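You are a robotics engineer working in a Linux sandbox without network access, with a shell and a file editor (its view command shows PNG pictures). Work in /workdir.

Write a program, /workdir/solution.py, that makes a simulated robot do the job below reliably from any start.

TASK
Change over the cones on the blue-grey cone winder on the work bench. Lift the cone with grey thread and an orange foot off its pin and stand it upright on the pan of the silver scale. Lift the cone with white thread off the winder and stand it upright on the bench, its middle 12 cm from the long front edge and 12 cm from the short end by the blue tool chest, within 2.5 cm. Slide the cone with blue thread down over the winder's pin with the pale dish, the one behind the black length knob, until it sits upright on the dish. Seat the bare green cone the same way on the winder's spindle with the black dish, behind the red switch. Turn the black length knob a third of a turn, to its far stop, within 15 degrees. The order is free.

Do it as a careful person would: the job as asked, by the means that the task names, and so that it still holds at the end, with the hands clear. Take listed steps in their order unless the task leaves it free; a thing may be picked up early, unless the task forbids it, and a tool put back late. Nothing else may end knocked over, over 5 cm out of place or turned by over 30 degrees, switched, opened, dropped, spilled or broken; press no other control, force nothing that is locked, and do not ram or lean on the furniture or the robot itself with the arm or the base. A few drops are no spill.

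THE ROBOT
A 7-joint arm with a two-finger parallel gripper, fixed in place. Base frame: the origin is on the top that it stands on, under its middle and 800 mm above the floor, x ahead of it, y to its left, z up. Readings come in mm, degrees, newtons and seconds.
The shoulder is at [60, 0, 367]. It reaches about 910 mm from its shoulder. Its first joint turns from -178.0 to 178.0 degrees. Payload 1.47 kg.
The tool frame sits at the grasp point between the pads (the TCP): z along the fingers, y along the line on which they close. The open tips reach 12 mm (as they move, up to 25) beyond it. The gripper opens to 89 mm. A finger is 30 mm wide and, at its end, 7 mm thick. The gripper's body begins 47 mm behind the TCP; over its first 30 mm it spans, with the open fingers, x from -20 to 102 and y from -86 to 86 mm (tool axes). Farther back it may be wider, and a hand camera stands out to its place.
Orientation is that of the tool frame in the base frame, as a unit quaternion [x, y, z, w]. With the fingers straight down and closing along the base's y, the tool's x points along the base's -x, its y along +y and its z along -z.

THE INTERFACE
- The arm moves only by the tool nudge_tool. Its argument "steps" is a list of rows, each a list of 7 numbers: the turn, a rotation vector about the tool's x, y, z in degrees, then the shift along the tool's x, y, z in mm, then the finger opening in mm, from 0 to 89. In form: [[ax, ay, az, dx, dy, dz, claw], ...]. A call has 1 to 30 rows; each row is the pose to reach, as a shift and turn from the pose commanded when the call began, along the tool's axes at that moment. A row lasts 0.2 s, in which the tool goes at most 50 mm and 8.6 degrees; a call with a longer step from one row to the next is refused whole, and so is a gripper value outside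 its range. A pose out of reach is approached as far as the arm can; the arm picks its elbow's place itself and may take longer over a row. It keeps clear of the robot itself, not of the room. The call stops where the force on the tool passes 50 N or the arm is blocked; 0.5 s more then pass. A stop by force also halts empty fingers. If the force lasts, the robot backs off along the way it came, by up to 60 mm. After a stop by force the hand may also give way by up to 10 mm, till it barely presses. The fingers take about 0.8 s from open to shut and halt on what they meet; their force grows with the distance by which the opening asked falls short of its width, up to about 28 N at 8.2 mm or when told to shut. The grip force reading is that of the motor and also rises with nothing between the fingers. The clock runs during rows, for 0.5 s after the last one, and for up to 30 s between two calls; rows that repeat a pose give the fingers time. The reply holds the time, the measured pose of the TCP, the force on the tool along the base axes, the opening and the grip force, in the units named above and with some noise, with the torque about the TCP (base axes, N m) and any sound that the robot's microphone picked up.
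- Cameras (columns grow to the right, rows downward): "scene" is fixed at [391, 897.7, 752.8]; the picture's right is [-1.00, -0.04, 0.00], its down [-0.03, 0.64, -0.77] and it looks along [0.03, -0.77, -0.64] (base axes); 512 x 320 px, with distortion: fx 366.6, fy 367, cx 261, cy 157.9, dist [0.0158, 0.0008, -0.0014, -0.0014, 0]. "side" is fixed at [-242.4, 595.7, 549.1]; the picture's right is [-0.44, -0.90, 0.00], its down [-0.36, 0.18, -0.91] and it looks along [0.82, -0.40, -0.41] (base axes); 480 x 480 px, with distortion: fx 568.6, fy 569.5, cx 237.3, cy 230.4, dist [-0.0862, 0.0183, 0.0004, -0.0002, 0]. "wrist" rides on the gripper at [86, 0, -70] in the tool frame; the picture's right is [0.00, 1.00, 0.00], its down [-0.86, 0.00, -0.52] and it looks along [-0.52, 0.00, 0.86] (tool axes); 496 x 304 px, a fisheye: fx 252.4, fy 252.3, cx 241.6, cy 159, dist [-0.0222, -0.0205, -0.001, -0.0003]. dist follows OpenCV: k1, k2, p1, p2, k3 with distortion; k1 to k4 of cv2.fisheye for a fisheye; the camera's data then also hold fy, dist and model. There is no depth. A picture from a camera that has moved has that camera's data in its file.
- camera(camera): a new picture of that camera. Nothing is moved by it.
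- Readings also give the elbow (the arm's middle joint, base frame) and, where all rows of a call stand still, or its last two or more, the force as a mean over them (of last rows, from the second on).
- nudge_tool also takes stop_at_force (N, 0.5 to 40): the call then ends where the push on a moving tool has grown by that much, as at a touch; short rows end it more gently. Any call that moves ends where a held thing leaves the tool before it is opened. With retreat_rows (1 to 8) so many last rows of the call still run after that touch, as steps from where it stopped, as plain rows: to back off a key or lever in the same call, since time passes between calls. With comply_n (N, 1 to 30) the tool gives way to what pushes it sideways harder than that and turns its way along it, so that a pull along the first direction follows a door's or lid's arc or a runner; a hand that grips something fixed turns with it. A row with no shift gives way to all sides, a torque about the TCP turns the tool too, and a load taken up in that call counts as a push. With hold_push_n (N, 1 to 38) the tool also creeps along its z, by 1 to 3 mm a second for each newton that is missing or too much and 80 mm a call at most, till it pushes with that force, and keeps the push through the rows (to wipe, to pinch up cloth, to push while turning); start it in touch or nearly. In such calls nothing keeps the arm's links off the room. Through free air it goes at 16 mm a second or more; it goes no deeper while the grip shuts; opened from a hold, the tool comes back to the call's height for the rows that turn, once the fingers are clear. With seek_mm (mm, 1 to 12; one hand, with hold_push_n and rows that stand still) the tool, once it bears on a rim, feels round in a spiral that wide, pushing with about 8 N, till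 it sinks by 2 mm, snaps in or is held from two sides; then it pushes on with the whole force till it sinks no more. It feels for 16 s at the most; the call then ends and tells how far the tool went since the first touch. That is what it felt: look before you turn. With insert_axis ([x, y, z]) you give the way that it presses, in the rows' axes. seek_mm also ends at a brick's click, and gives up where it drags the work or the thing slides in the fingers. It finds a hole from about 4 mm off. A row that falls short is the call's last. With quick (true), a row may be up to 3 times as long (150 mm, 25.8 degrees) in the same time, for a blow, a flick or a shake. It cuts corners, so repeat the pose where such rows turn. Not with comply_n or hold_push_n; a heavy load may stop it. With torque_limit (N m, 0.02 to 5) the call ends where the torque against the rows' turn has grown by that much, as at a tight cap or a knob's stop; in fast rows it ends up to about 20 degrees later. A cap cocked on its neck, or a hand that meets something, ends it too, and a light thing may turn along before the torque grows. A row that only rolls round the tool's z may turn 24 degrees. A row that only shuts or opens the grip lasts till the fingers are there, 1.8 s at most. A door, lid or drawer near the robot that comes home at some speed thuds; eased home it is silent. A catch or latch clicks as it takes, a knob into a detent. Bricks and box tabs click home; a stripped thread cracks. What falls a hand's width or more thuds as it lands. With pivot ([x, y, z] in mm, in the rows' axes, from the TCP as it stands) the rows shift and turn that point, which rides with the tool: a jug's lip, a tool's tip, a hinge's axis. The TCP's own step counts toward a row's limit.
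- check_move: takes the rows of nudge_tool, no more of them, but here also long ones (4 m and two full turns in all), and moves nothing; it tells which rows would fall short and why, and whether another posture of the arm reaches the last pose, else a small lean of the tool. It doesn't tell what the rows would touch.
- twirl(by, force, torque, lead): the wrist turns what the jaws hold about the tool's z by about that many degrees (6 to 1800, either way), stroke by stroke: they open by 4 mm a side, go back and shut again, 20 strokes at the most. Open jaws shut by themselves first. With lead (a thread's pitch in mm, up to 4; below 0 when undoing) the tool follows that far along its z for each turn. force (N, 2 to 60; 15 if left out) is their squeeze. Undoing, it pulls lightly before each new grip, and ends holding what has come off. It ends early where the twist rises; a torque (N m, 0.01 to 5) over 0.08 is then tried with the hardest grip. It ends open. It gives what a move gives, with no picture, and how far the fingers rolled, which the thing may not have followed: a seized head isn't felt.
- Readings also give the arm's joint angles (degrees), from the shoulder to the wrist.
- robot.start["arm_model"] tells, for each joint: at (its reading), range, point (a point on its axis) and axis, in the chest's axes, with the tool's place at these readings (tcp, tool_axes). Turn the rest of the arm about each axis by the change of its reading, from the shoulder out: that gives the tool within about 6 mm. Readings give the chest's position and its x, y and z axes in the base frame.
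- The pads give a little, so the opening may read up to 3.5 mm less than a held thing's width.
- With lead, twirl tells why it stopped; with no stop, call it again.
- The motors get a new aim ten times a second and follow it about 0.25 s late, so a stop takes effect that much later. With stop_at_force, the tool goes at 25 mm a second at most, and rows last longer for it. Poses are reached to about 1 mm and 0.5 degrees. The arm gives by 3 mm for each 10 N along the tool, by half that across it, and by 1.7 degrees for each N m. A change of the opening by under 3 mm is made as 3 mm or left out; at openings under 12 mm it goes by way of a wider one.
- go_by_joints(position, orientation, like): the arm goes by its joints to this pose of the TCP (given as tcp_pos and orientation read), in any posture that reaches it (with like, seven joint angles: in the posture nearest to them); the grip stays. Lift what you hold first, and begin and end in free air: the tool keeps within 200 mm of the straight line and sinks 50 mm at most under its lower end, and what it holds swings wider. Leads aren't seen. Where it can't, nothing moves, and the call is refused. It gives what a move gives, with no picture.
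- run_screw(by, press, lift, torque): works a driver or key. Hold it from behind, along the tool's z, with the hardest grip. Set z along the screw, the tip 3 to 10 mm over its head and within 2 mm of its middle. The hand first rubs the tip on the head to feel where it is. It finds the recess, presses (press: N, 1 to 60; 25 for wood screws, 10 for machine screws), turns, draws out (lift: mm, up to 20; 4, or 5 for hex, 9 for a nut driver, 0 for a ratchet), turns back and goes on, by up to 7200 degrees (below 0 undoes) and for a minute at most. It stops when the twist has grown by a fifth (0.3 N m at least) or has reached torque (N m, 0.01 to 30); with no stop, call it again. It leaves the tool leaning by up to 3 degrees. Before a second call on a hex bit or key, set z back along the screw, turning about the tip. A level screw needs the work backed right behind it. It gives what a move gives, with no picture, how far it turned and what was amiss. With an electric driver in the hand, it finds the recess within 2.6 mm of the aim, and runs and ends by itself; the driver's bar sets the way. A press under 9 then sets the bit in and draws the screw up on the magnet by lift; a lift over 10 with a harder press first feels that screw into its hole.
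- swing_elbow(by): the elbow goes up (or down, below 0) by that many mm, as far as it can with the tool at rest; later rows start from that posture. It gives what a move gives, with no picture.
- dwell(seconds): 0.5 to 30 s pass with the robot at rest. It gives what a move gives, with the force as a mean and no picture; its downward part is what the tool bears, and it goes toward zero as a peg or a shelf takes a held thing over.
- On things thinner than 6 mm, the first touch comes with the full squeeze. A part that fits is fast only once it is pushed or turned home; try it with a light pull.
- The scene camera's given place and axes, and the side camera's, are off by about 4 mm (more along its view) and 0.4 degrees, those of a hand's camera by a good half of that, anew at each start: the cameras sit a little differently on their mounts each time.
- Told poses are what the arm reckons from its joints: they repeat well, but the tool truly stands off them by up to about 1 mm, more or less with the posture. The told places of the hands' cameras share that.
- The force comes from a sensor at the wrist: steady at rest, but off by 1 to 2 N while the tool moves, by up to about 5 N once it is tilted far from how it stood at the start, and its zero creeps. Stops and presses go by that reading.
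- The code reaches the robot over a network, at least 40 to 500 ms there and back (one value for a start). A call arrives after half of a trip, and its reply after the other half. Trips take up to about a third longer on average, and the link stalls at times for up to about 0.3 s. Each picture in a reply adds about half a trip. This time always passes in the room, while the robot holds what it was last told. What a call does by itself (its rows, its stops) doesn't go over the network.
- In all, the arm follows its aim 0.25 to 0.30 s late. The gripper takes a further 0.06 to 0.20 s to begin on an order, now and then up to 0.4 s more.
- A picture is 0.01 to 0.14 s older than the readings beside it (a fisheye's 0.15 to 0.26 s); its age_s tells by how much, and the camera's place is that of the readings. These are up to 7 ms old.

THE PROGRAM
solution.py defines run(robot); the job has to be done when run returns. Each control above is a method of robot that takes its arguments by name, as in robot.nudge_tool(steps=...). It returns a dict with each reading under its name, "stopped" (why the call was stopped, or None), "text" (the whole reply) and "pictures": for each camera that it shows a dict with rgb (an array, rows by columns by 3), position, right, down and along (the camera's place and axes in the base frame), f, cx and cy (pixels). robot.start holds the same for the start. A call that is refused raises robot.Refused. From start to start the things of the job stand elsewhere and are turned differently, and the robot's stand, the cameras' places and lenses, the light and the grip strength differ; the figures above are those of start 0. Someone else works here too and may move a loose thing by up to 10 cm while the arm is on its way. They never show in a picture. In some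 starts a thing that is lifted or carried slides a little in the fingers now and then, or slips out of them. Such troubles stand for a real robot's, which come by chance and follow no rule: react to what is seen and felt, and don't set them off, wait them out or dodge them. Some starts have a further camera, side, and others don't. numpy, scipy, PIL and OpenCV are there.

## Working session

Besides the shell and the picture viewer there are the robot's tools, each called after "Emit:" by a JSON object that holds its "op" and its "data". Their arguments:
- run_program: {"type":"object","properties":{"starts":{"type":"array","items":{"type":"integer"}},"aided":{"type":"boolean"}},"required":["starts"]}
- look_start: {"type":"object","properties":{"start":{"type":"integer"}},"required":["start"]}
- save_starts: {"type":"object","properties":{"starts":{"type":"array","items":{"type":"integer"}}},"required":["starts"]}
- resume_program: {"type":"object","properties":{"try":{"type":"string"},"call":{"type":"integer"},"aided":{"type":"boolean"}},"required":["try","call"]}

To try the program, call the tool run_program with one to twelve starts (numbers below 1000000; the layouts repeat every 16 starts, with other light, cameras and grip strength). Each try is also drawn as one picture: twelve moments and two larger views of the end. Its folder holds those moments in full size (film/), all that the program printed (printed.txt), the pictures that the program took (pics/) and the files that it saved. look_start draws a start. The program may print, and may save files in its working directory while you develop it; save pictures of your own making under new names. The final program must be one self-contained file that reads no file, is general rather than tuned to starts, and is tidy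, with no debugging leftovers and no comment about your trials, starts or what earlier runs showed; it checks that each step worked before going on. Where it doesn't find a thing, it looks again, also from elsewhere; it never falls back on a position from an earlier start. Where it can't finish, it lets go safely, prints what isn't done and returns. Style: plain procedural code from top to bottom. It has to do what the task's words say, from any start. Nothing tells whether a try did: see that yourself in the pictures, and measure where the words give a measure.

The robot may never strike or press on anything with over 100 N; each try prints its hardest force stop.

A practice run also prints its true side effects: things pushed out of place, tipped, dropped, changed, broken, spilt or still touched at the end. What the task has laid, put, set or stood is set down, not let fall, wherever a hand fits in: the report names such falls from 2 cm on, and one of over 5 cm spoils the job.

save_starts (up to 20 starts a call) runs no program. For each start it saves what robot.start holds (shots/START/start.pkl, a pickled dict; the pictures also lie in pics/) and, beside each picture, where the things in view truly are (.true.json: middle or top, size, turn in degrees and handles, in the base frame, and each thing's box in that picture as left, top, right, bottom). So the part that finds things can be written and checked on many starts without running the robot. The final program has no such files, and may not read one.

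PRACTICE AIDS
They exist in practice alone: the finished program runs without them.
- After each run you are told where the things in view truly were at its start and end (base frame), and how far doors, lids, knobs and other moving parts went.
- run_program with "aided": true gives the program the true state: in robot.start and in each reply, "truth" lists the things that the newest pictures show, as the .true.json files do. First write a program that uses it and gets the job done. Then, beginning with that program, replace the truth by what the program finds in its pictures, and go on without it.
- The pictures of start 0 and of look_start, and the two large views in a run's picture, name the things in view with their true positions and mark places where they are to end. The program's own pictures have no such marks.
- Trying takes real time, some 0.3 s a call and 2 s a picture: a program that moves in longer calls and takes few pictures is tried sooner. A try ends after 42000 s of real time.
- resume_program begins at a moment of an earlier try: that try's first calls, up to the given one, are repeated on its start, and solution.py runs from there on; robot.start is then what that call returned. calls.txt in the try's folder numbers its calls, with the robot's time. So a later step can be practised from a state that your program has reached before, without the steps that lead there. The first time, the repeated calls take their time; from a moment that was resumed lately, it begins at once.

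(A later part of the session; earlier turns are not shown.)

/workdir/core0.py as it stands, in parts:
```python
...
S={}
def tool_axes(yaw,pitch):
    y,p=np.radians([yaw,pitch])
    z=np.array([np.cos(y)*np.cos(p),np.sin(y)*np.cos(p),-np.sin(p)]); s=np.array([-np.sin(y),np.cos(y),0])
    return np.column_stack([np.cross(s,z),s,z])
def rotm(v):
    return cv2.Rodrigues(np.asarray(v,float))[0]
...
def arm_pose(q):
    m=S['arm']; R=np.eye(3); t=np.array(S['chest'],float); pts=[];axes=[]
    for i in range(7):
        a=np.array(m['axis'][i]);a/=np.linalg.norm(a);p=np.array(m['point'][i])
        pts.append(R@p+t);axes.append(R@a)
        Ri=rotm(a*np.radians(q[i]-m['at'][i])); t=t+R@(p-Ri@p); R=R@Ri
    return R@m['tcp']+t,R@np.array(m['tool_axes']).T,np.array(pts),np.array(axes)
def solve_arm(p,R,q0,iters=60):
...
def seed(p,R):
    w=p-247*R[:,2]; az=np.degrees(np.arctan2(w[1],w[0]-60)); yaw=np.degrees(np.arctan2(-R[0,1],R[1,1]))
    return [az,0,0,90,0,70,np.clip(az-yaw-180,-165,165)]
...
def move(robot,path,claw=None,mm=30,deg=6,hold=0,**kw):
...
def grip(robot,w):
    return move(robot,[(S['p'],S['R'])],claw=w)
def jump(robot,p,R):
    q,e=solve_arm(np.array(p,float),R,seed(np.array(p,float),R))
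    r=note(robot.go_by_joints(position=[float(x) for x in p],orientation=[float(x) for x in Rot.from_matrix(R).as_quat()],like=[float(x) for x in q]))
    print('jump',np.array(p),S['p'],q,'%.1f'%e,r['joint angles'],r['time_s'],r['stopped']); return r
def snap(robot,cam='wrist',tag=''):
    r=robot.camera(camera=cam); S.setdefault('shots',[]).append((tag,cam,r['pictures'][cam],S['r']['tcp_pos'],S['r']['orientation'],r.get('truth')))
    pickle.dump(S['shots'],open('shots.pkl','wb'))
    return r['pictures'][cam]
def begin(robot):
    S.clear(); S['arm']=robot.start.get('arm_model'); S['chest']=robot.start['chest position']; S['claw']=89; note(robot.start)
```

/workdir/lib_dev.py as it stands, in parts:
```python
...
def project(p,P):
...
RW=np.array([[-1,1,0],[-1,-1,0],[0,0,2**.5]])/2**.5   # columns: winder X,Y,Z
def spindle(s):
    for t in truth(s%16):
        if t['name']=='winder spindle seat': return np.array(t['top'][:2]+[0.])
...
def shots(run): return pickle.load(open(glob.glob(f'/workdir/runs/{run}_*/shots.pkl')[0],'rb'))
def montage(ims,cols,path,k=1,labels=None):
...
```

View /tmp/a.png

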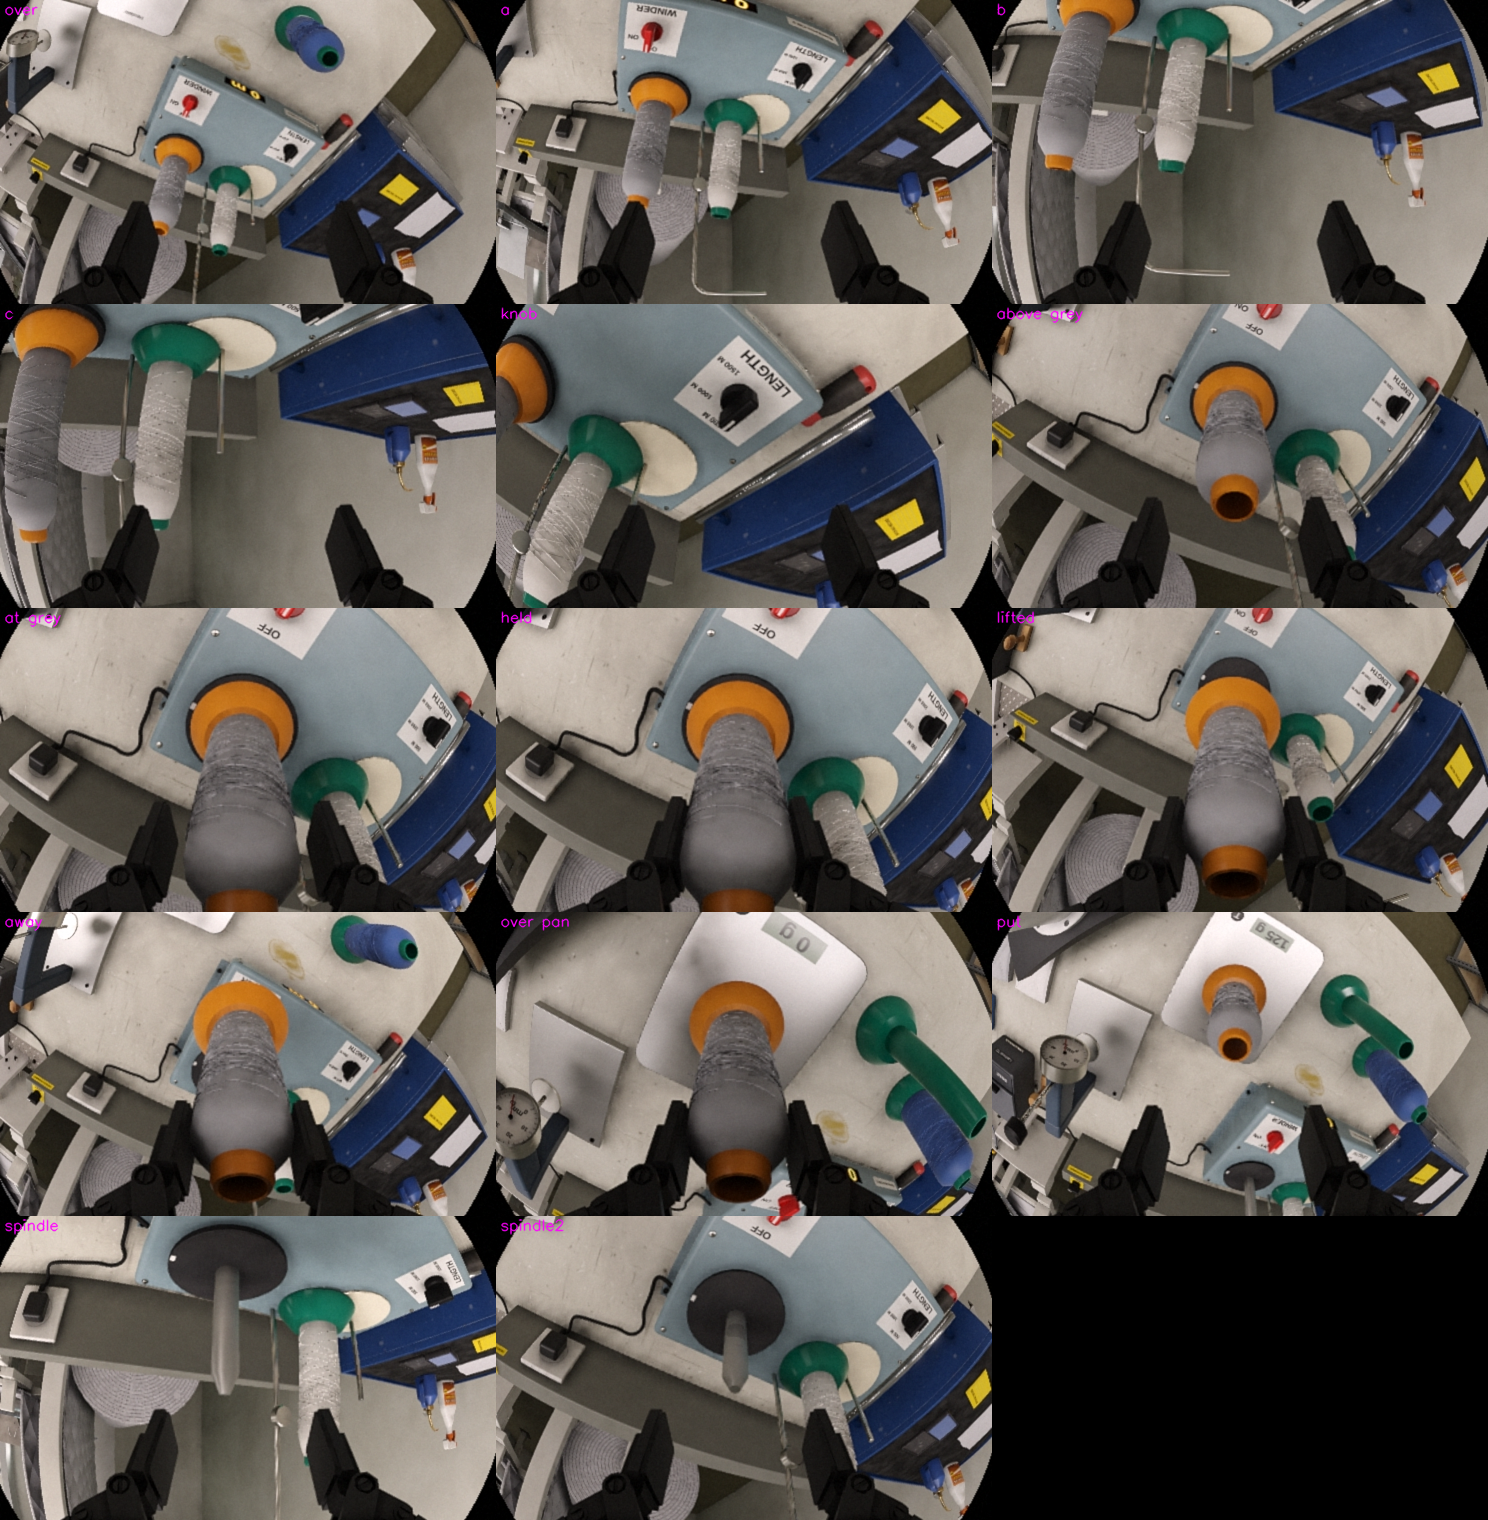

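View /workdir/runs/003_start7/film.png

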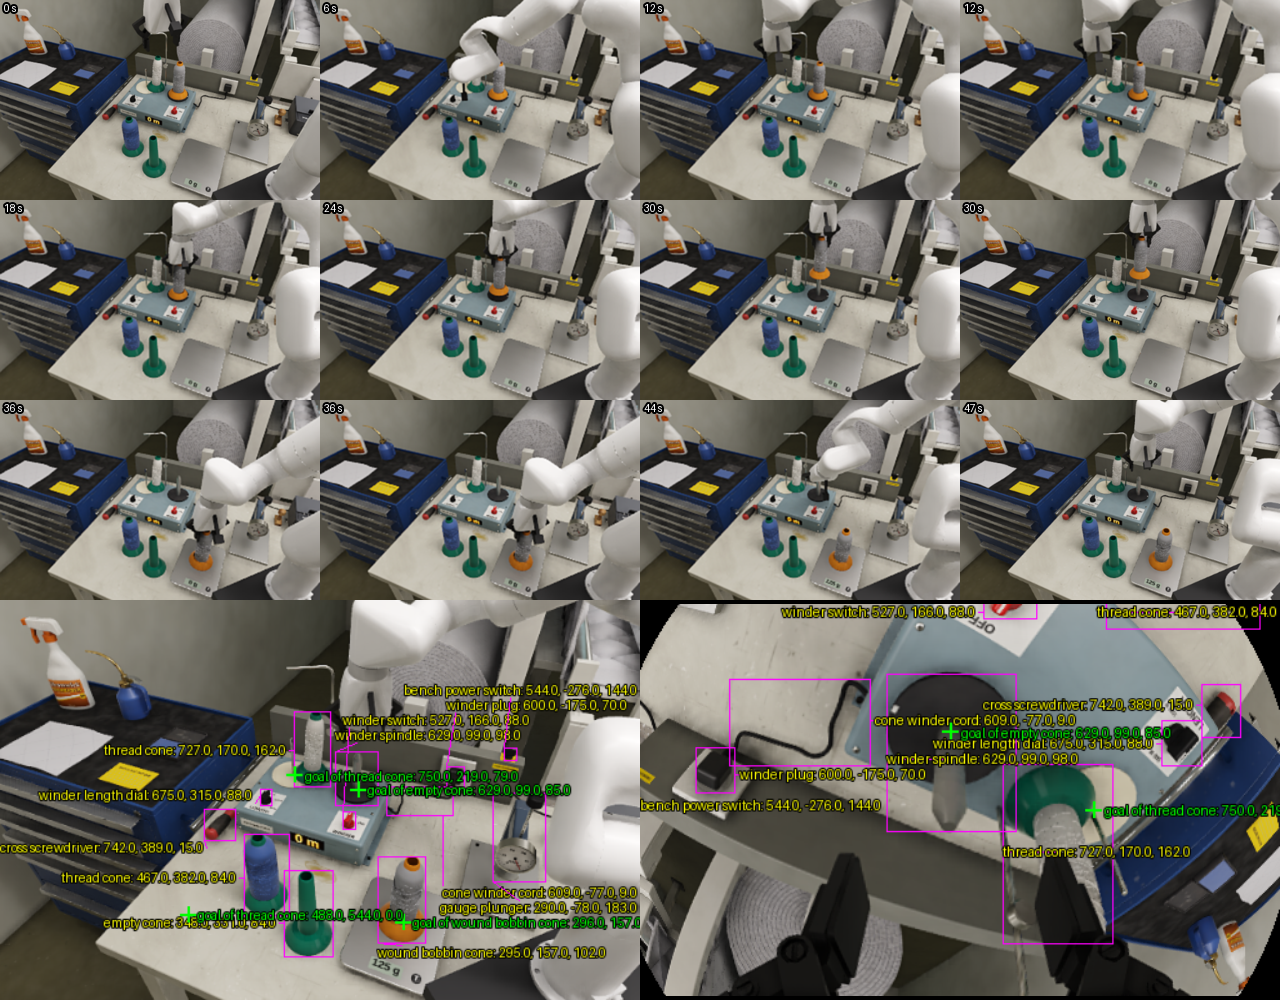

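```bash
cd /workdir; cat >> lib_dev.py <<'E'
def ortho(p,org,ex,ey,xr,yr,res=1.):
    xs=np.arange(xr[0],xr[1],res);ys=np.arange(yr[1],yr[0],-res)
    X,Y=np.meshgrid(xs,ys);P=org+X[...,None]*np.array(ex)+Y[...,None]*np.array(ey)
    uv=project(p,P.reshape(-1,3)).reshape(*X.shape,2).astype(np.float32)
    return cv2.remap(p['rgb'],uv[...,0],uv[...,1],cv2.INTER_CUBIC)
def grid(im,xr,yr,res,step=10):
    im=im.copy()
    for x in range(int(np.ceil(xr[0]/step))*step,xr[1],step):
        for y in range(int(np.ceil(yr[0]/step))*step,yr[1],step):
            cv2.circle(im,(int(round((x-xr[0])/res)),int(round((yr[1]-y)/res))),1,(255,0,0) if x%(5*step)==0 or y%(5*step)==0 else (0,255,255),-1)
    return im
def side_view(p,c,xr,zr,res):
    d=np.array(c,float)-p['position'];d[2]=0;d/=np.linalg.norm(d)
    return grid(ortho(p,np.array([c[0],c[1],0.]),[d[1],-d[0],0],[0,0,1],xr,zr,res),xr,zr,res)
E
python3 -c "
from lib_dev import *
s={x[0]:x[2] for x in shots('003') if x[1]=='wrist'}
sp=spindle(7);W=lambda x,y,z: sp+RW@[x,y,z]
ims=[side_view(s['c'],W(-170,0,0),(-60,60),(50,400),.4),side_view(s['b'],W(-170,0,0),(-60,60),(50,400),.4),side_view(s['spindle'],W(0,0,0),(-60,60),(50,400),.4),side_view(s['c'],[727,170,0],(-60,60),(50,400),.4),side_view(s['c'],W(0,0,0),(-60,60),(50,400),.4),]
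montage(ims,5,'/tmp/a.png')
a=grid(ortho(s['a'],W(0,0,75),RW[:,0],RW[:,1],(-260,100),(-200,100),.4),(-260,100),(-200,100),.4)
b=grid(ortho(s['knob'],W(0,0,75),RW[:,0],RW[:,1],(-235,-135),(-170,-70),.25),(-235,-135),(-170,-70),.25)
c=grid(ortho(s['knob'],W(0,0,101),RW[:,0],RW[:,1],(-235,-135),(-170,-70),.25),(-235,-135),(-170,-70),.25)
cv2.imwrite('/tmp/b.png',np.hstack([np.vstack([a,np.zeros((50,900,3),np.uint8)]),np.vstack([b,c])])[...,::-1])
"
```

```text
(no output)
```

View /tmp/a.png

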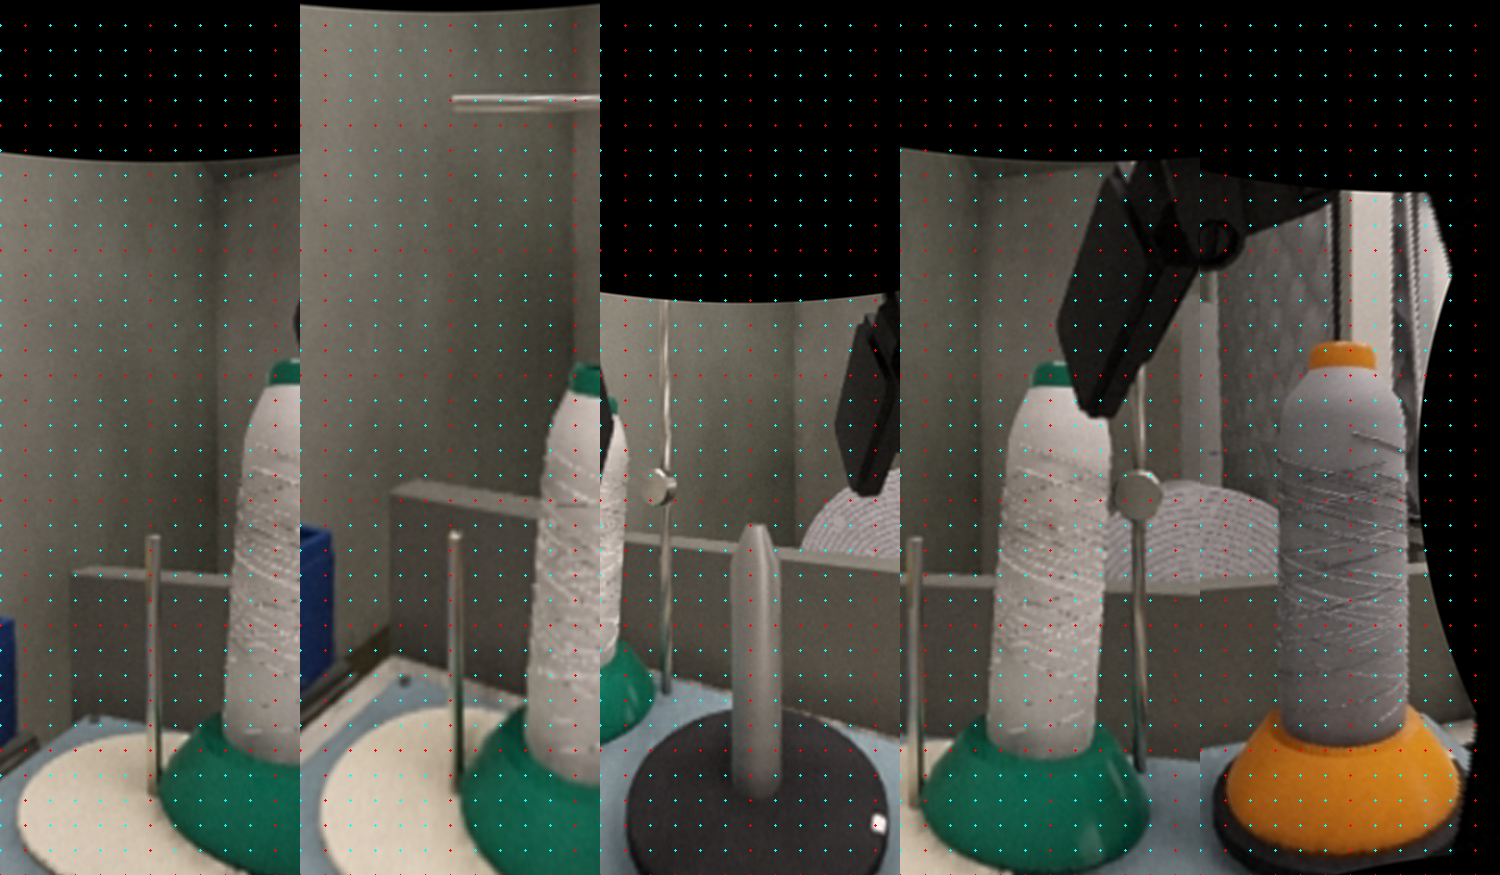

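View /tmp/b.png

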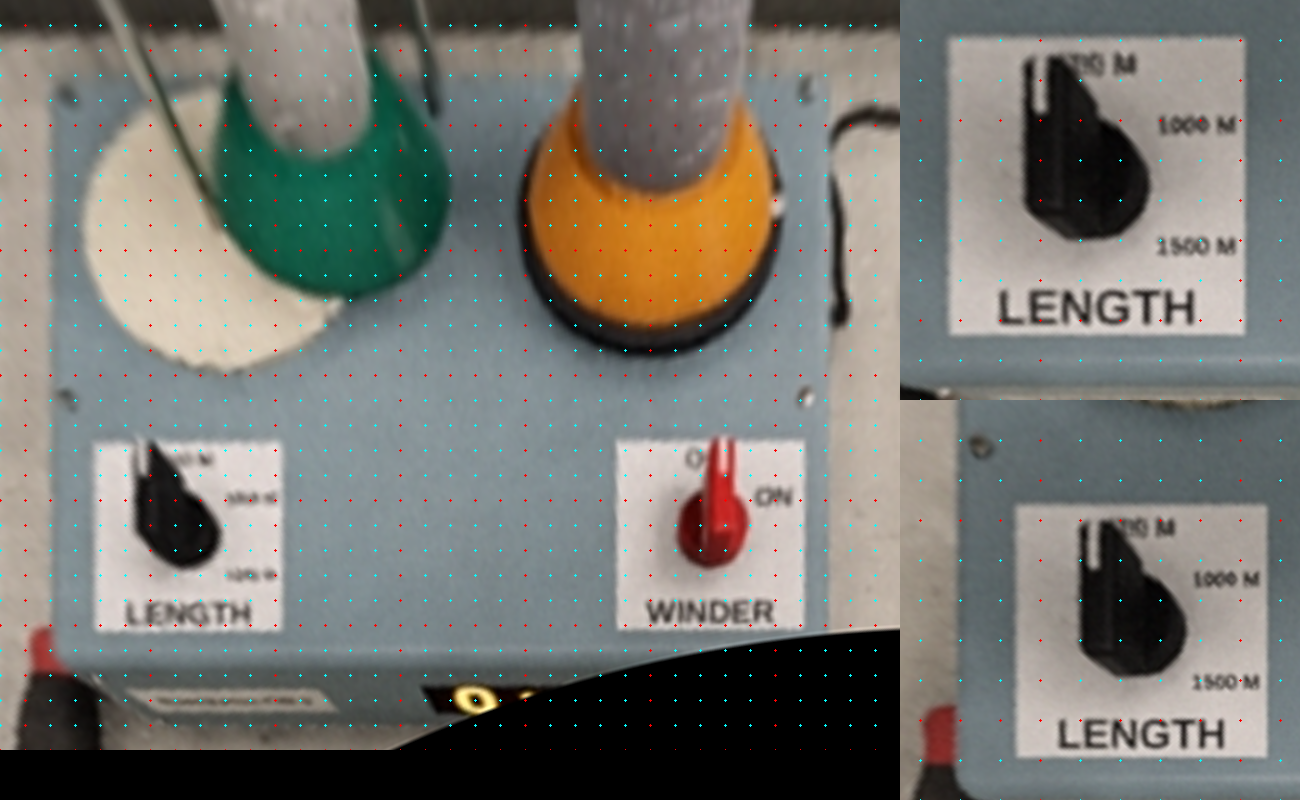

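```bash
cd /workdir; cat > plan0.py <<'E'
UP=np.array([0,0,1.])
def hand_boxes(w):
    tip=np.sqrt(55**2-(w/2-9)**2)-30; h=w/2
    b=[(-21,21,-52,52,-75,-47),(-28,28,-54,54,-115,-75),(-38,38,-56,56,-185,-115),(-44,44,-44,44,-290,-185),
       (-58,-30,-18,18,-123,-84),(70,105,-14,14,-101,-66),(30,75,-6,6,-133,-90)]
    for x,y0,y1,z0,z1 in [(15,h,h+7,tip-40,tip),(8,h,h+12,tip-46,tip-6),(9,h,h+27,tip-66,tip-44),(9,h,h+42,tip-105,tip-62)]:
        b+=[(-x,x,y0,y1,z0,z1),(-x,x,-y1,-y0,z0,z1)]
    b=np.array(b,float); return (b[:,::2]+b[:,1::2])/2,(b[:,1::2]-b[:,::2])/2
def hand_gap(p,R,w,balls,body_only=False):
    c,h=hand_boxes(w)
    if body_only: c,h=c[:7],h[:7]
    d=np.abs(((balls[:,:3]-p)@R)[:,None]-c)-h
    return (np.linalg.norm(np.maximum(d,0),axis=2)+np.minimum(d.max(2),0)-balls[:,3:]).min()
def rod(a,b,r,step=5):
    a,b=np.array(a,float),np.array(b,float); t=np.linspace(0,1,int(np.linalg.norm(b-a)/step)+2)[:,None]
    return np.c_[a+t*(b-a),np.full(len(t),r)]
RAD={'grey':26,'white':21.5,'blue':29,'green':16}
def cone_balls(kind,foot,axis=UP):
    r=RAD[kind]; a=np.arange(12)*np.pi/6; e=np.cross(axis,[1,.3,.1]);e/=np.linalg.norm(e);f=np.cross(axis,e)
    ring=lambda R,h,s: np.c_[foot+h*axis+R*(np.cos(a)[:,None]*e+np.sin(a)[:,None]*f),np.full(12,s)]
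    return np.vstack([rod(foot+30*axis,foot+(160-r)*axis,r,10),ring(9,164,5),ring(37,9,10)])
def W(x,y,z): return S['org']+S['RW']@[x,y,z]
def winder_balls():
    top=[[*W(x,y,65),11] for x in range(-230,61,20) for y in range(-170,61,20)]
    return np.vstack([top,rod(W(-85,51,75),W(-85,51,360),3),rod(W(-85,51,360),W(-170,0,360),3),rod(W(-170,0,75),W(-170,0,183),3),
      rod(W(0,0,85),W(0,0,182),10),[[*W(-85,44,203),12],[*W(-185,-120,86),22],[*W(25,-120,86),22]]])
def others(kind):
    return np.vstack([winder_balls()]+[cone_balls(k,*v) for k,v in S['cones'].items() if k!=kind])
def arm_gap(p,R,balls):
    q,e=solve_arm(p,R,seed(p,R),30); pts=arm_pose(q)[2]
    if e>1 or q[3]<45 or q[5]<18 or q[6]<-166: return -99
    links=np.vstack([rod(pts[3],pts[5],50,30),rod(pts[5],pts[6],52,30)])
    return (np.linalg.norm(balls[:,None,:3]-links[:,:3],axis=2)-balls[:,3:]-links[:,3]).min()
def best_yaw(kind,foot,axis,pitch,heights,yaws,w,want):
    balls=others(kind); own=cone_balls(kind,foot,axis); out=[]
    for h in heights:
      for y in yaws:
        R=tool_axes(y,pitch); p=foot+h*axis; back=-R[:,2] if pitch>80 else -tool_axes(y,0)[:,2]
        g=min(hand_gap(p+s*back,R,w,balls) for s in (0,15,30,50,80))
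        out.append((min(g,25)-.08*abs(y-want)-.05*abs(h-heights[0]),g,y,h,hand_gap(p,R,w,own,True)))
    for sc,g,y,h,o in sorted(out,reverse=True):
        a=arm_gap(foot+h*axis,tool_axes(y,pitch),balls)
        if a>5: print(kind,'yaw',y,'h',h,'gap %.1f own %.1f arm %.1f'%(g,o,a)); return y,h
E
cat > ex2.py <<'E'
def things(r):
    T=r.get('truth') or []; return T['things'] if isinstance(T,dict) else T
def update(r):
    for t in things(r):
        if t['name'].endswith(' cone'):
            c=np.array(t['centre'])
            k={'wound bobbin cone':'grey','empty cone':'green'}.get(t['name'])
            if k is None:
                known=[k for k in('white','blue') if k in S['mid']]
                if len(known)<2: k='white' if c[2]>120 else 'blue'
                elif S.get('held') in known and np.linalg.norm(c-S['p'])<90: k=S['held']
                else: k=min(known,key=lambda k:np.linalg.norm(S['mid'][k]-c))
            if k in S['mid'] and k!=S.get('held') and np.linalg.norm(S['mid'][k]-c)>3: print('MOVED',k,S['mid'][k],c,t['tilt'],'t',S['r']['time_s'])
            S['mid'][k]=c; S['cones'][k]=(c-[0,0,84],UP)
            if k==S.get('held'): print('   held',k,'rel',c-S['p'],'tilt',t['tilt'])
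def see(robot,tag,cam='wrist'):
    snap(robot,cam,tag); update({'truth':S['shots'][-1][5]})
def pick(robot,kind,pitch,heights,yaws,want):
    w=min(89,2*RAD[kind]+(14 if kind=='white' else 26))
    for tries in range(3):
        foot=S['cones'][kind][0]; y,h=best_yaw(kind,foot,UP,pitch,heights,yaws,w,want)
        R=tool_axes(y,pitch); p=foot+h*UP; pre=p+(80*UP if pitch>80 else -80*tool_axes(y,0)[:,2]+10*UP)
        z=max(330,pre[2])
        move(robot,[([*S['p'][:2],z],S['R']),([*pre[:2],z],R),(pre,R)],claw=w); see(robot,'pre '+kind)
        if np.linalg.norm(S['cones'][kind][0]-foot)<3: break
    move(robot,[(p,R)],mm=10,stop_at_force=8); see(robot,'at '+kind)
    grip(robot,0); S['held']=kind
    return y,h,p,R
def put(robot,kind,p,R,back):
    move(robot,[(p+30*UP,R)],mm=15); see(robot,'above '+kind)
    move(robot,[(p-6*UP,R)],mm=2,stop_at_force=4); print('  touch at %.1f'%(S['p'][2]-p[2]))
    grip(robot,min(89,2*RAD[kind]+20)); S['held']=None
    move(robot,[(S['p']+back,R)],mm=15); see(robot,'put '+kind)
def run(robot):
    begin(robot); S['mid']={};S['cones']={}
    sp=np.array([t for t in things(robot.start) if t['name']=='winder spindle seat'][0]['top']);sp[2]=0
    S['org']=sp;S['RW']=np.array([[-1,1,0],[-1,-1,0],[0,0,2**.5]])/2**.5
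    update(robot.start)
    move(robot,[([*S['p'][:2],450],S['R'])])
    jump(robot,W(0,-170,420),tool_axes(-15,90)); see(robot,'over1')
    move(robot,[(W(-80,-350,400),tool_axes(-25,90))]); see(robot,'over2')
    move(robot,[(W(150,-200,380),tool_axes(-35,90))]); see(robot,'over3')
    y,h,p,R=pick(robot,'grey',90,[128],range(-75,0,10),-20)
    move(robot,[(p+15*UP,R)],mm=8); see(robot,'lift0')
    move(robot,[(p+140*UP,R)],mm=15); see(robot,'lift grey')
    q=W(194.5,-276.5,18+h); move(robot,[([*q[:2],S['p'][2]],R)])
    put(robot,'grey',q,R,90*UP)
    y,h,p,R=pick(robot,'green',90,[128],range(-75,20,10),-20)
    move(robot,[(p+15*UP,R)],mm=8); see(robot,'lift0')
    R2=tool_axes(-20,90); q=W(0,0,85+h)
    move(robot,[([*p[:2],350],R),([*q[:2],350],R2)]); see(robot,'over spindle')
    put(robot,'green',q,R2,90*UP)
    move(robot,[([*S['p'][:2],340],S['R']),(W(0,-170,340),S['R'])])
    y,h,p,R=pick(robot,'white',35,[115,105,95,85],range(-45,-10,5),-20)
    b=-tool_axes(y,0)[:,2]
    if np.linalg.norm((p-W(-170,0,0))[:2])<20:
        move(robot,[(p+15*UP,R)],mm=8); see(robot,'lift0')
        Rt=tool_axes(y,25); f=W(-170,0,185)
        move(robot,[(p+80*UP,R),(p+115*UP+25*b,Rt),(p+125*UP+40*b,Rt),(p+125*UP+100*b,Rt)],mm=6,stop_at_force=10)
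    else:
        move(robot,[(p+15*UP,R)],mm=8); see(robot,'lift0')
        move(robot,[(p+45*UP+S['RW']@[20,-35,0],R),(p+100*UP+100*b,R)],mm=8,stop_at_force=10)
    see(robot,'lift white')
    g=W(-214.5,-415,0); y,_=best_yaw('white',g,UP,35,[h],range(-45,60,5),63,0); R=tool_axes(y,35)
    move(robot,[([*g[:2],330],R)])
    put(robot,'white',g+h*UP,R,-60*tool_axes(y,0)[:,2]+10*UP)
    k=W(-185,-120,111); rad=k[:2]-[60,0]; D=np.linalg.norm(rad); rad=rad/D
    lean=max(0,(D-705)/247); L=rotm(np.array([rad[1],-rad[0],0])*lean); print('lean',np.degrees(lean))
    R=L@tool_axes(-45,90); k=W(-185,-120,94)-17*R[:,2]
    move(robot,[([*S['p'][:2],330],S['R']),(k-110*R[:,2]+S['RW']@[40,-40,110],R),(k-70*R[:,2],R)],claw=30); see(robot,'knob')
    move(robot,[(k,R)],mm=10,stop_at_force=8); grip(robot,0); print(S['r']['text']); see(robot,'knob held')
    for a in (30,60,90,110,135):
        r=move(robot,[(k,R@rotm([0,0,np.radians(a)]))],deg=4,torque_limit=.4); print(r['ft_torque'])
    print(r['text']); grip(robot,30); move(robot,[(k-70*R[:,2],S['R'])]); see(robot,'knob done')
    move(robot,[(k-110*R[:,2]+S['RW']@[40,-40,110],R)])
    y,h,p,R=pick(robot,'blue',28,[115,125],range(-45,60,5),0)
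    move(robot,[(p+15*UP,R)],mm=8); see(robot,'lift0')
    y=-20;R2=tool_axes(y,28);Rt=tool_axes(y,18);b=-tool_axes(y,0)[:,2];q=W(-170,0,79+h)
    move(robot,[([*p[:2],320],R),(q+125*UP+100*b,Rt)]); see(robot,'before pin')
    move(robot,[(q+125*UP+40*b,Rt),(q+115*UP+25*b,Rt),(q+80*UP,R2)],mm=6,stop_at_force=10); see(robot,'on pin')
    put(robot,'blue',q,R2,80*b+10*UP); see(robot,'end','scene')
E
cat core0.py plan0.py ex2.py > solution.py
```

```text
(no output)
```

Emit:
{"op": "run_program", "data": {"starts": [0,4], "aided": true}}

```text
start 0: the program ran to its end; ended at 156 s after 88 calls; force stops 0; side effects: none; picture: runs/004_start0/film.png
truly, at the start (base frame, mm): wound bobbin cone middle [665.0, 64.0, 169.0], turned -135.0 degrees; bench scale pan top [331.0, 122.0, 18.0], turned -135.0 degrees; thread cone middle [785.0, 184.0, 163.0], turned -135.0 degrees; work bench top top [156.0, -14.0, 0.0], turned -135.0 degrees; thread cone middle [480.0, 385.0, 84.0], turned -57.0 degrees; winder supply pin top [785.0, 184.0, 79.0], turned -135.0 degrees; empty cone middle [298.0, 375.0, 84.0], turned 54.0 degrees; winder spindle seat top [665.0, 64.0, 85.0], turned -135.0 degrees; winder length dial middle [711.0, 279.0, 88.0], turned to 0.0 degrees (shut 0.0, open 120.0)
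truly, at the end (base frame, mm): wound bobbin cone middle [332.0, 122.0, 102.0], turned -135.0 degrees; bench scale pan top [331.0, 122.0, 18.0], turned -135.0 degrees; thread cone middle [524.0, 509.0, 84.0], turned -118.0 degrees; work bench top top [156.0, -14.0, 0.0], turned -135.0 degrees; thread cone middle [785.0, 183.0, 163.0], turned -84.0 degrees; winder supply pin top [785.0, 184.0, 79.0], turned -135.0 degrees; empty cone middle [664.0, 65.0, 169.0], turned 48.0 degrees; winder spindle seat top [665.0, 64.0, 85.0], turned -135.0 degrees; winder length dial middle [711.0, 279.0, 88.0], turned to 120.0 degrees (shut 0.0, open 120.0); winder spindle middle [665.0, 64.0, 98.0], turned to 0.1 degrees (shut 0.0, open 360.0); winder switch middle [562.0, 131.0, 88.0], turned to 0.0 degrees (shut 0.0, open 60.0); cross screwdriver middle [778.0, 354.0, 15.0], turned -45.0 degrees; cone winder cord middle [645.0, -112.0, 9.0]; ink pad middle [1046.0, 439.0, 78.0], turned -135.0 degrees; bench scale middle [318.0, 134.0, 9.0], turned -135.0 degrees; winder plug middle [635.0, -211.0, 70.0], turned -135.0 degrees
truly, parts that move: winder length dial turns from 0 (shut) to 120 (open) degrees: 0 at the start, 0 to 120 on the way, 120 at the end; winder switch turns from 0 (shut) to 60 (open) degrees: 0 at the start, 0 to 0 on the way, 0 at the end; winder spindle turns from 0 (shut) to 360 (open) degrees: 0 at the start, 0 to 0.5 on the way, 0.1 at the end; gauge plunger slides from 0 (shut) to 50 (open) mm: 49.8 at the start, 49.8 to 49.8 on the way, 49.8 at the end; thickness gauge needle turns from -5 (shut) to 305 (open) degrees: 298.8 at the start, 298.8 to 298.8 on the way, 298.8 at the end; bench scale tare button slides from 0 (shut) to 2 (open) mm: -0 at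 the start, -0 to -0 on the way, -0 at the end; bench power switch turns from 0 (shut) to 90 (open) degrees: 90 at the start, 90 to 90 on the way, 90 at the end
ick
stopped in row 5: the torque grew by the amount asked; the commanded pose is now the measured one
move [710.1 279.3 111.5] -> [710.1 279.3 111.4] rot err 0.7 F [0.1, 0.1, -0.1] w 30.1 0.0 q [28.5, 66.2, -11.2, 50.4, 11.5, 63.9, 4.2] t 119.6 None
move [709.8 279.2 181. ] -> [709.4 279.4 180.5] rot err 0.1 F [0.0, 0.1, 0.2] w 30.1 0.1 q [28.3, 60.7, -11.3, 48.9, 10.5, 70.8, 4.6] t 121.0 None
move [652.7 279.  331. ] -> [653.  278.  331.1] rot err 0.2 F [-0.1, 0.1, 0.1] w 30.1 0.0 q [19.0, 39.0, 10.2, 61.8, -6.4, 78.8, -106.9] t 125.9 None
blue yaw 0 h 115 gap 56.0 own 10.5 arm 147.0
move [400. 385. 125.] -> [399.7 385.1 125.3] rot err 0.2 F [-1.1, 2.1, 0.0] w 84.5 0.1 q [51.7, 30.8, 15.4, 129.4, -104.5, 62.1, -25.1] t 130.8 None
move [480. 385. 115.] -> [480.2 384.5 115.6] rot err 0.3 F [-1.3, 1.8, -0.3] w 84.5 0.1 q [46.2, 36.1, 10.8, 120.9, -111.7, 55.9, -27.8] t 134.7 None
move [480.2 384.5 115.6] -> [479.7 384.6 115.1] rot err 0.4 F [-1.0, 1.7, 0.1] w 60.5 27.7 q [46.5, 36.3, 10.8, 121.0, -112.0, 56.5, -27.3] t 136.6 None
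move [480. 385. 130.] -> [479.2 385.2 129.8] rot err 0.2 F [-1.2, 2.3, -2.3] w 60.5 27.4 q [46.1, 33.9, 11.0, 121.9, -110.8, 55.6, -29.0] t 137.5 None
   held blue rel [  0.8  -0.2 -30.8] tilt 0
move [691.2 218.4 319. ] -> [693.  218.3 318.5] rot err 0.3 F [-0.7, 3.6, -1.6] w 60.5 27.6 q [29.6, 23.7, 0.9, 108.4, -103.8, 49.0, -49.2] t 141.5 None
   held blue rel [  5.   -2.3 -30.5] tilt 10
move [785.2 184.2 274. ] -> [784.6 183.4 274.6] rot err 0.3 F [-0.6, 3.1, -2.1] w 60.2 27.2 q [19.6, 38.7, 1.1, 88.2, -93.4, 35.6, -64.9] t 147.0 None
   held blue rel [  1.4  -1.4 -31.6] tilt 4
move [785.2 184.2 224. ] -> [785.2 184.4 224.1] rot err 0.5 F [-0.7, 3.1, -1.9] w 59.2 25.0 q [20.4, 43.9, -0.3, 87.0, -98.7, 34.7, -57.5] t 148.5 None
   held blue rel [  0.8  -0.4 -31.1] tilt 3
move [785.2 184.2 188. ] -> [784.6 184.1 196. ] rot err 0.2 F [-0.8, 2.9, -2.1] w 58.9 23.9 q [21.1, 47.1, -0.9, 85.9, -100.7, 35.3, -54.5] t 152.7 stopped in row 17: the force on the tool changed by as much as was asked; the commanded pose now lies on the row's line, as far along as the tool got
  touch at 2.0
move [784.6 184.1 196. ] -> [784.9 183.9 196.8] rot err 0.0 F [-0.6, 3.1, -0.2] w 77.1 0.0 q [21.0, 47.0, -0.9, 85.9, -100.6, 35.3, -54.6] t 153.9 None
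move [709.7 211.3 206.8] -> [709.7 211.9 206.4] rot err 0.2 F [-0.6, 2.8, 0.0] w 77.1 0.1 q [26.7, 36.4, -0.1, 101.9, -102.1, 40.9, -47.7] t 155.7 None
MOVED blue [786. 184. 193.] [785. 183. 163.] 0 t 155.7

start 4: the program ran to its end; ended at 155 s after 89 calls; force stops 0; side effects: none; picture: runs/004_start4/film.png
truly, at the start (base frame, mm): wound bobbin cone middle [665.0, 134.0, 169.0], turned -135.0 degrees; bench scale pan top [331.0, 192.0, 18.0], turned -135.0 degrees; thread cone middle [731.0, 228.0, 162.0], turned 136.0 degrees; work bench top top [156.0, 57.0, 0.0], turned -135.0 degrees; thread cone middle [502.0, 417.0, 84.0], turned -135.0 degrees; winder supply pin top [785.0, 255.0, 79.0], turned -135.0 degrees; empty cone middle [339.0, 410.0, 84.0], turned -135.0 degrees; winder spindle seat top [665.0, 134.0, 85.0], turned -135.0 degrees; winder length dial middle [711.0, 350.0, 88.0], turned to 0.0 degrees (shut 0.0, open 120.0); gauge plunger middle [325.0, -42.0, 183.0], slid to 49.8 (shut 0.0, open 50.0); winder switch middle [562.0, 202.0, 88.0], turned to 0.0 degrees (shut 0.0, open 60.0); bench scale middle [318.0, 205.0, 9.0], turned -135.0 degrees
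truly, at the end (base frame, mm): wound bobbin cone middle [332.0, 194.0, 102.0], turned -135.0 degrees; bench scale pan top [331.0, 192.0, 18.0], turned -135.0 degrees; thread cone middle [522.0, 578.0, 84.0], turned 165.0 degrees; work bench top top [156.0, 57.0, 0.0], turned -135.0 degrees; thread cone middle [784.0, 255.0, 163.0], turned -150.0 degrees; winder supply pin top [785.0, 255.0, 79.0], turned -135.0 degrees; empty cone middle [666.0, 134.0, 169.0], turned -132.0 degrees; winder spindle seat top [665.0, 134.0, 85.0], turned -135.0 degrees; winder length dial middle [711.0, 350.0, 88.0], turned to 120.0 degrees (shut 0.0, open 120.0); winder spindle middle [665.0, 134.0, 98.0], turned to 0.1 degrees (shut 0.0, open 360.0); winder switch middle [562.0, 202.0, 88.0], turned to 0.0 degrees (shut 0.0, open 60.0); cross screwdriver middle [778.0, 424.0, 15.0], turned -45.0 degrees; cone winder cord middle [645.0, -42.0, 9.0]; ink pad middle [1046.0, 509.0, 78.0], turned -135.0 degrees; bench scale middle [318.0, 205.0, 9.0], turned -135.0 degrees; winder plug middle [635.0, -140.0, 70.0], turned -135.0 degrees
truly, parts that move: winder length dial turns from 0 (shut) to 120 (open) degrees: 0 at the start, 0 to 120 on the way, 120 at the end; gauge plunger slides from 0 (shut) to 50 (open) mm: 49.8 at the start, 49.8 to 49.8 on the way, 49.8 at the end; winder switch turns from 0 (shut) to 60 (open) degrees: 0 at the start, 0 to 0 on the way, 0 at the end; winder spindle turns from 0 (shut) to 360 (open) degrees: 0 at the start, -0.2 to 0.1 on the way, 0.1 at the end; bench scale tare button slides from 0 (shut) to 2 (open) mm: -0 at the start, -0 to -0 on the way, -0 at the end; bench power switch turns from 0 (shut) to 90 (open) degrees: 90 at the start,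 90 to 90 on the way, 90 at the end; thickness gauge needle turns from -5 (shut) to 305 (open) degrees: 298.8 at the start, 298.8 to 298.8 on the way, 298.8 at the end
one
move [700.5 344.  180.2] -> [700.7 343.6 179.9] rot err 0.4 F [0.0, 0.3, 0.3] w 30.0 0.1 q [35.3, 57.1, -12.6, 57.9, 11.3, 57.9, 9.2] t 115.3 None
move [639.1 341.4 329.8] -> [638.9 341.6 329.8] rot err 0.1 F [0.1, -0.5, -0.1] w 30.0 0.1 q [23.9, 35.7, 10.3, 69.2, -7.0, 67.8, -100.9] t 120.2 None
blue yaw 0 h 115 gap 75.2 own 10.5 arm 143.5
move [422. 417. 125.] -> [422.1 417.4 125.1] rot err 0.1 F [-0.9, 0.3, -0.2] w 84.4 0.1 q [58.8, 34.3, 7.0, 121.5, -102.0, 57.7, -28.1] t 125.6 None
MOVED blue [502. 417.  84.] [585. 396.  84.] 0 t 125.6
blue yaw 0 h 115 gap 34.7 own 10.5 arm 126.8
move [505. 396. 125.] -> [505.  395.8 125.1] rot err 0.2 F [-0.2, 0.0, -0.2] w 84.4 0.1 q [52.6, 36.9, 1.8, 116.2, -109.3, 50.2, -29.5] t 129.8 None
move [585. 396. 115.] -> [584.4 396.1 115.5] rot err 0.2 F [-0.8, 0.3, -0.1] w 84.4 0.0 q [47.0, 44.7, -0.6, 103.6, -112.4, 43.7, -33.3] t 133.8 None
move [584.4 396.1 115.5] -> [584.8 396.  115.8] rot err 0.4 F [-0.8, 0.2, 2.6] w 61.4 27.7 q [47.1, 44.8, -0.7, 103.6, -112.7, 44.1, -33.0] t 135.7 None
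move [585. 396. 130.] -> [584.5 396.2 129. ] rot err 0.4 F [-0.4, 0.5, -2.2] w 61.4 28.0 q [46.7, 42.6, -0.5, 104.5, -111.5, 42.9, -34.8] t 136.7 None
   held blue rel [ -0.5  -0.2 -31. ] tilt 1
move [691.2 288.4 319. ] -> [691.  289.5 320. ] rot err 0.3 F [-0.9, 0.8, -2.4] w 61.4 27.3 q [41.3, 30.0, -4.9, 99.4, -94.9, 51.9, -53.4] t 140.0 None
   held blue rel [  5.   -1.5 -31. ] tilt 10
move [785.2 254.2 274. ] -> [785.2 253.1 274. ] rot err 0.2 F [-0.5, 0.7, -2.1] w 61.0 26.6 q [28.6, 44.2, -2.7, 79.8, -83.8, 39.2, -69.8] t 145.6 None
   held blue rel [ -2.2   0.9 -34. ] tilt 0
move [785.2 254.2 224. ] -> [784.9 254.7 223.6] rot err 0.2 F [-1.0, 0.5, -2.2] w 61.0 26.8 q [29.6, 49.3, -4.2, 78.7, -87.6, 38.0, -63.2] t 147.2 None
   held blue rel [ -1.9   0.3 -33.6] tilt 0
move [785.2 254.2 188. ] -> [785.8 254.  197.1] rot err 0.1 F [-0.6, 0.7, 0.1] w 61.0 26.3 q [30.0, 52.3, -4.9, 77.4, -89.1, 37.7, -60.5] t 151.2 stopped in row 17: the force on the tool changed by as much as was asked; the commanded pose now lies on the row's line, as far along as the tool got
  touch at 3.1
move [785.8 254.  197.1] -> [785.7 254.  197. ] rot err 0.0 F [-0.9, 0.8, -0.4] w 77.7 0.0 q [30.0, 52.4, -4.9, 77.4, -89.1, 37.7, -60.5] t 152.4 None
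move [710.5 281.4 207. ] -> [710.1 281.2 207. ] rot err 0.1 F [-0.7, 0.4, -0.4] w 77.7 0.1 q [36.7, 41.9, -4.7, 93.1, -91.2, 42.8, -53.0] t 154.2 None
MOVED blue [783. 255. 190.] [784. 255. 163.] 0 t 154.2
```

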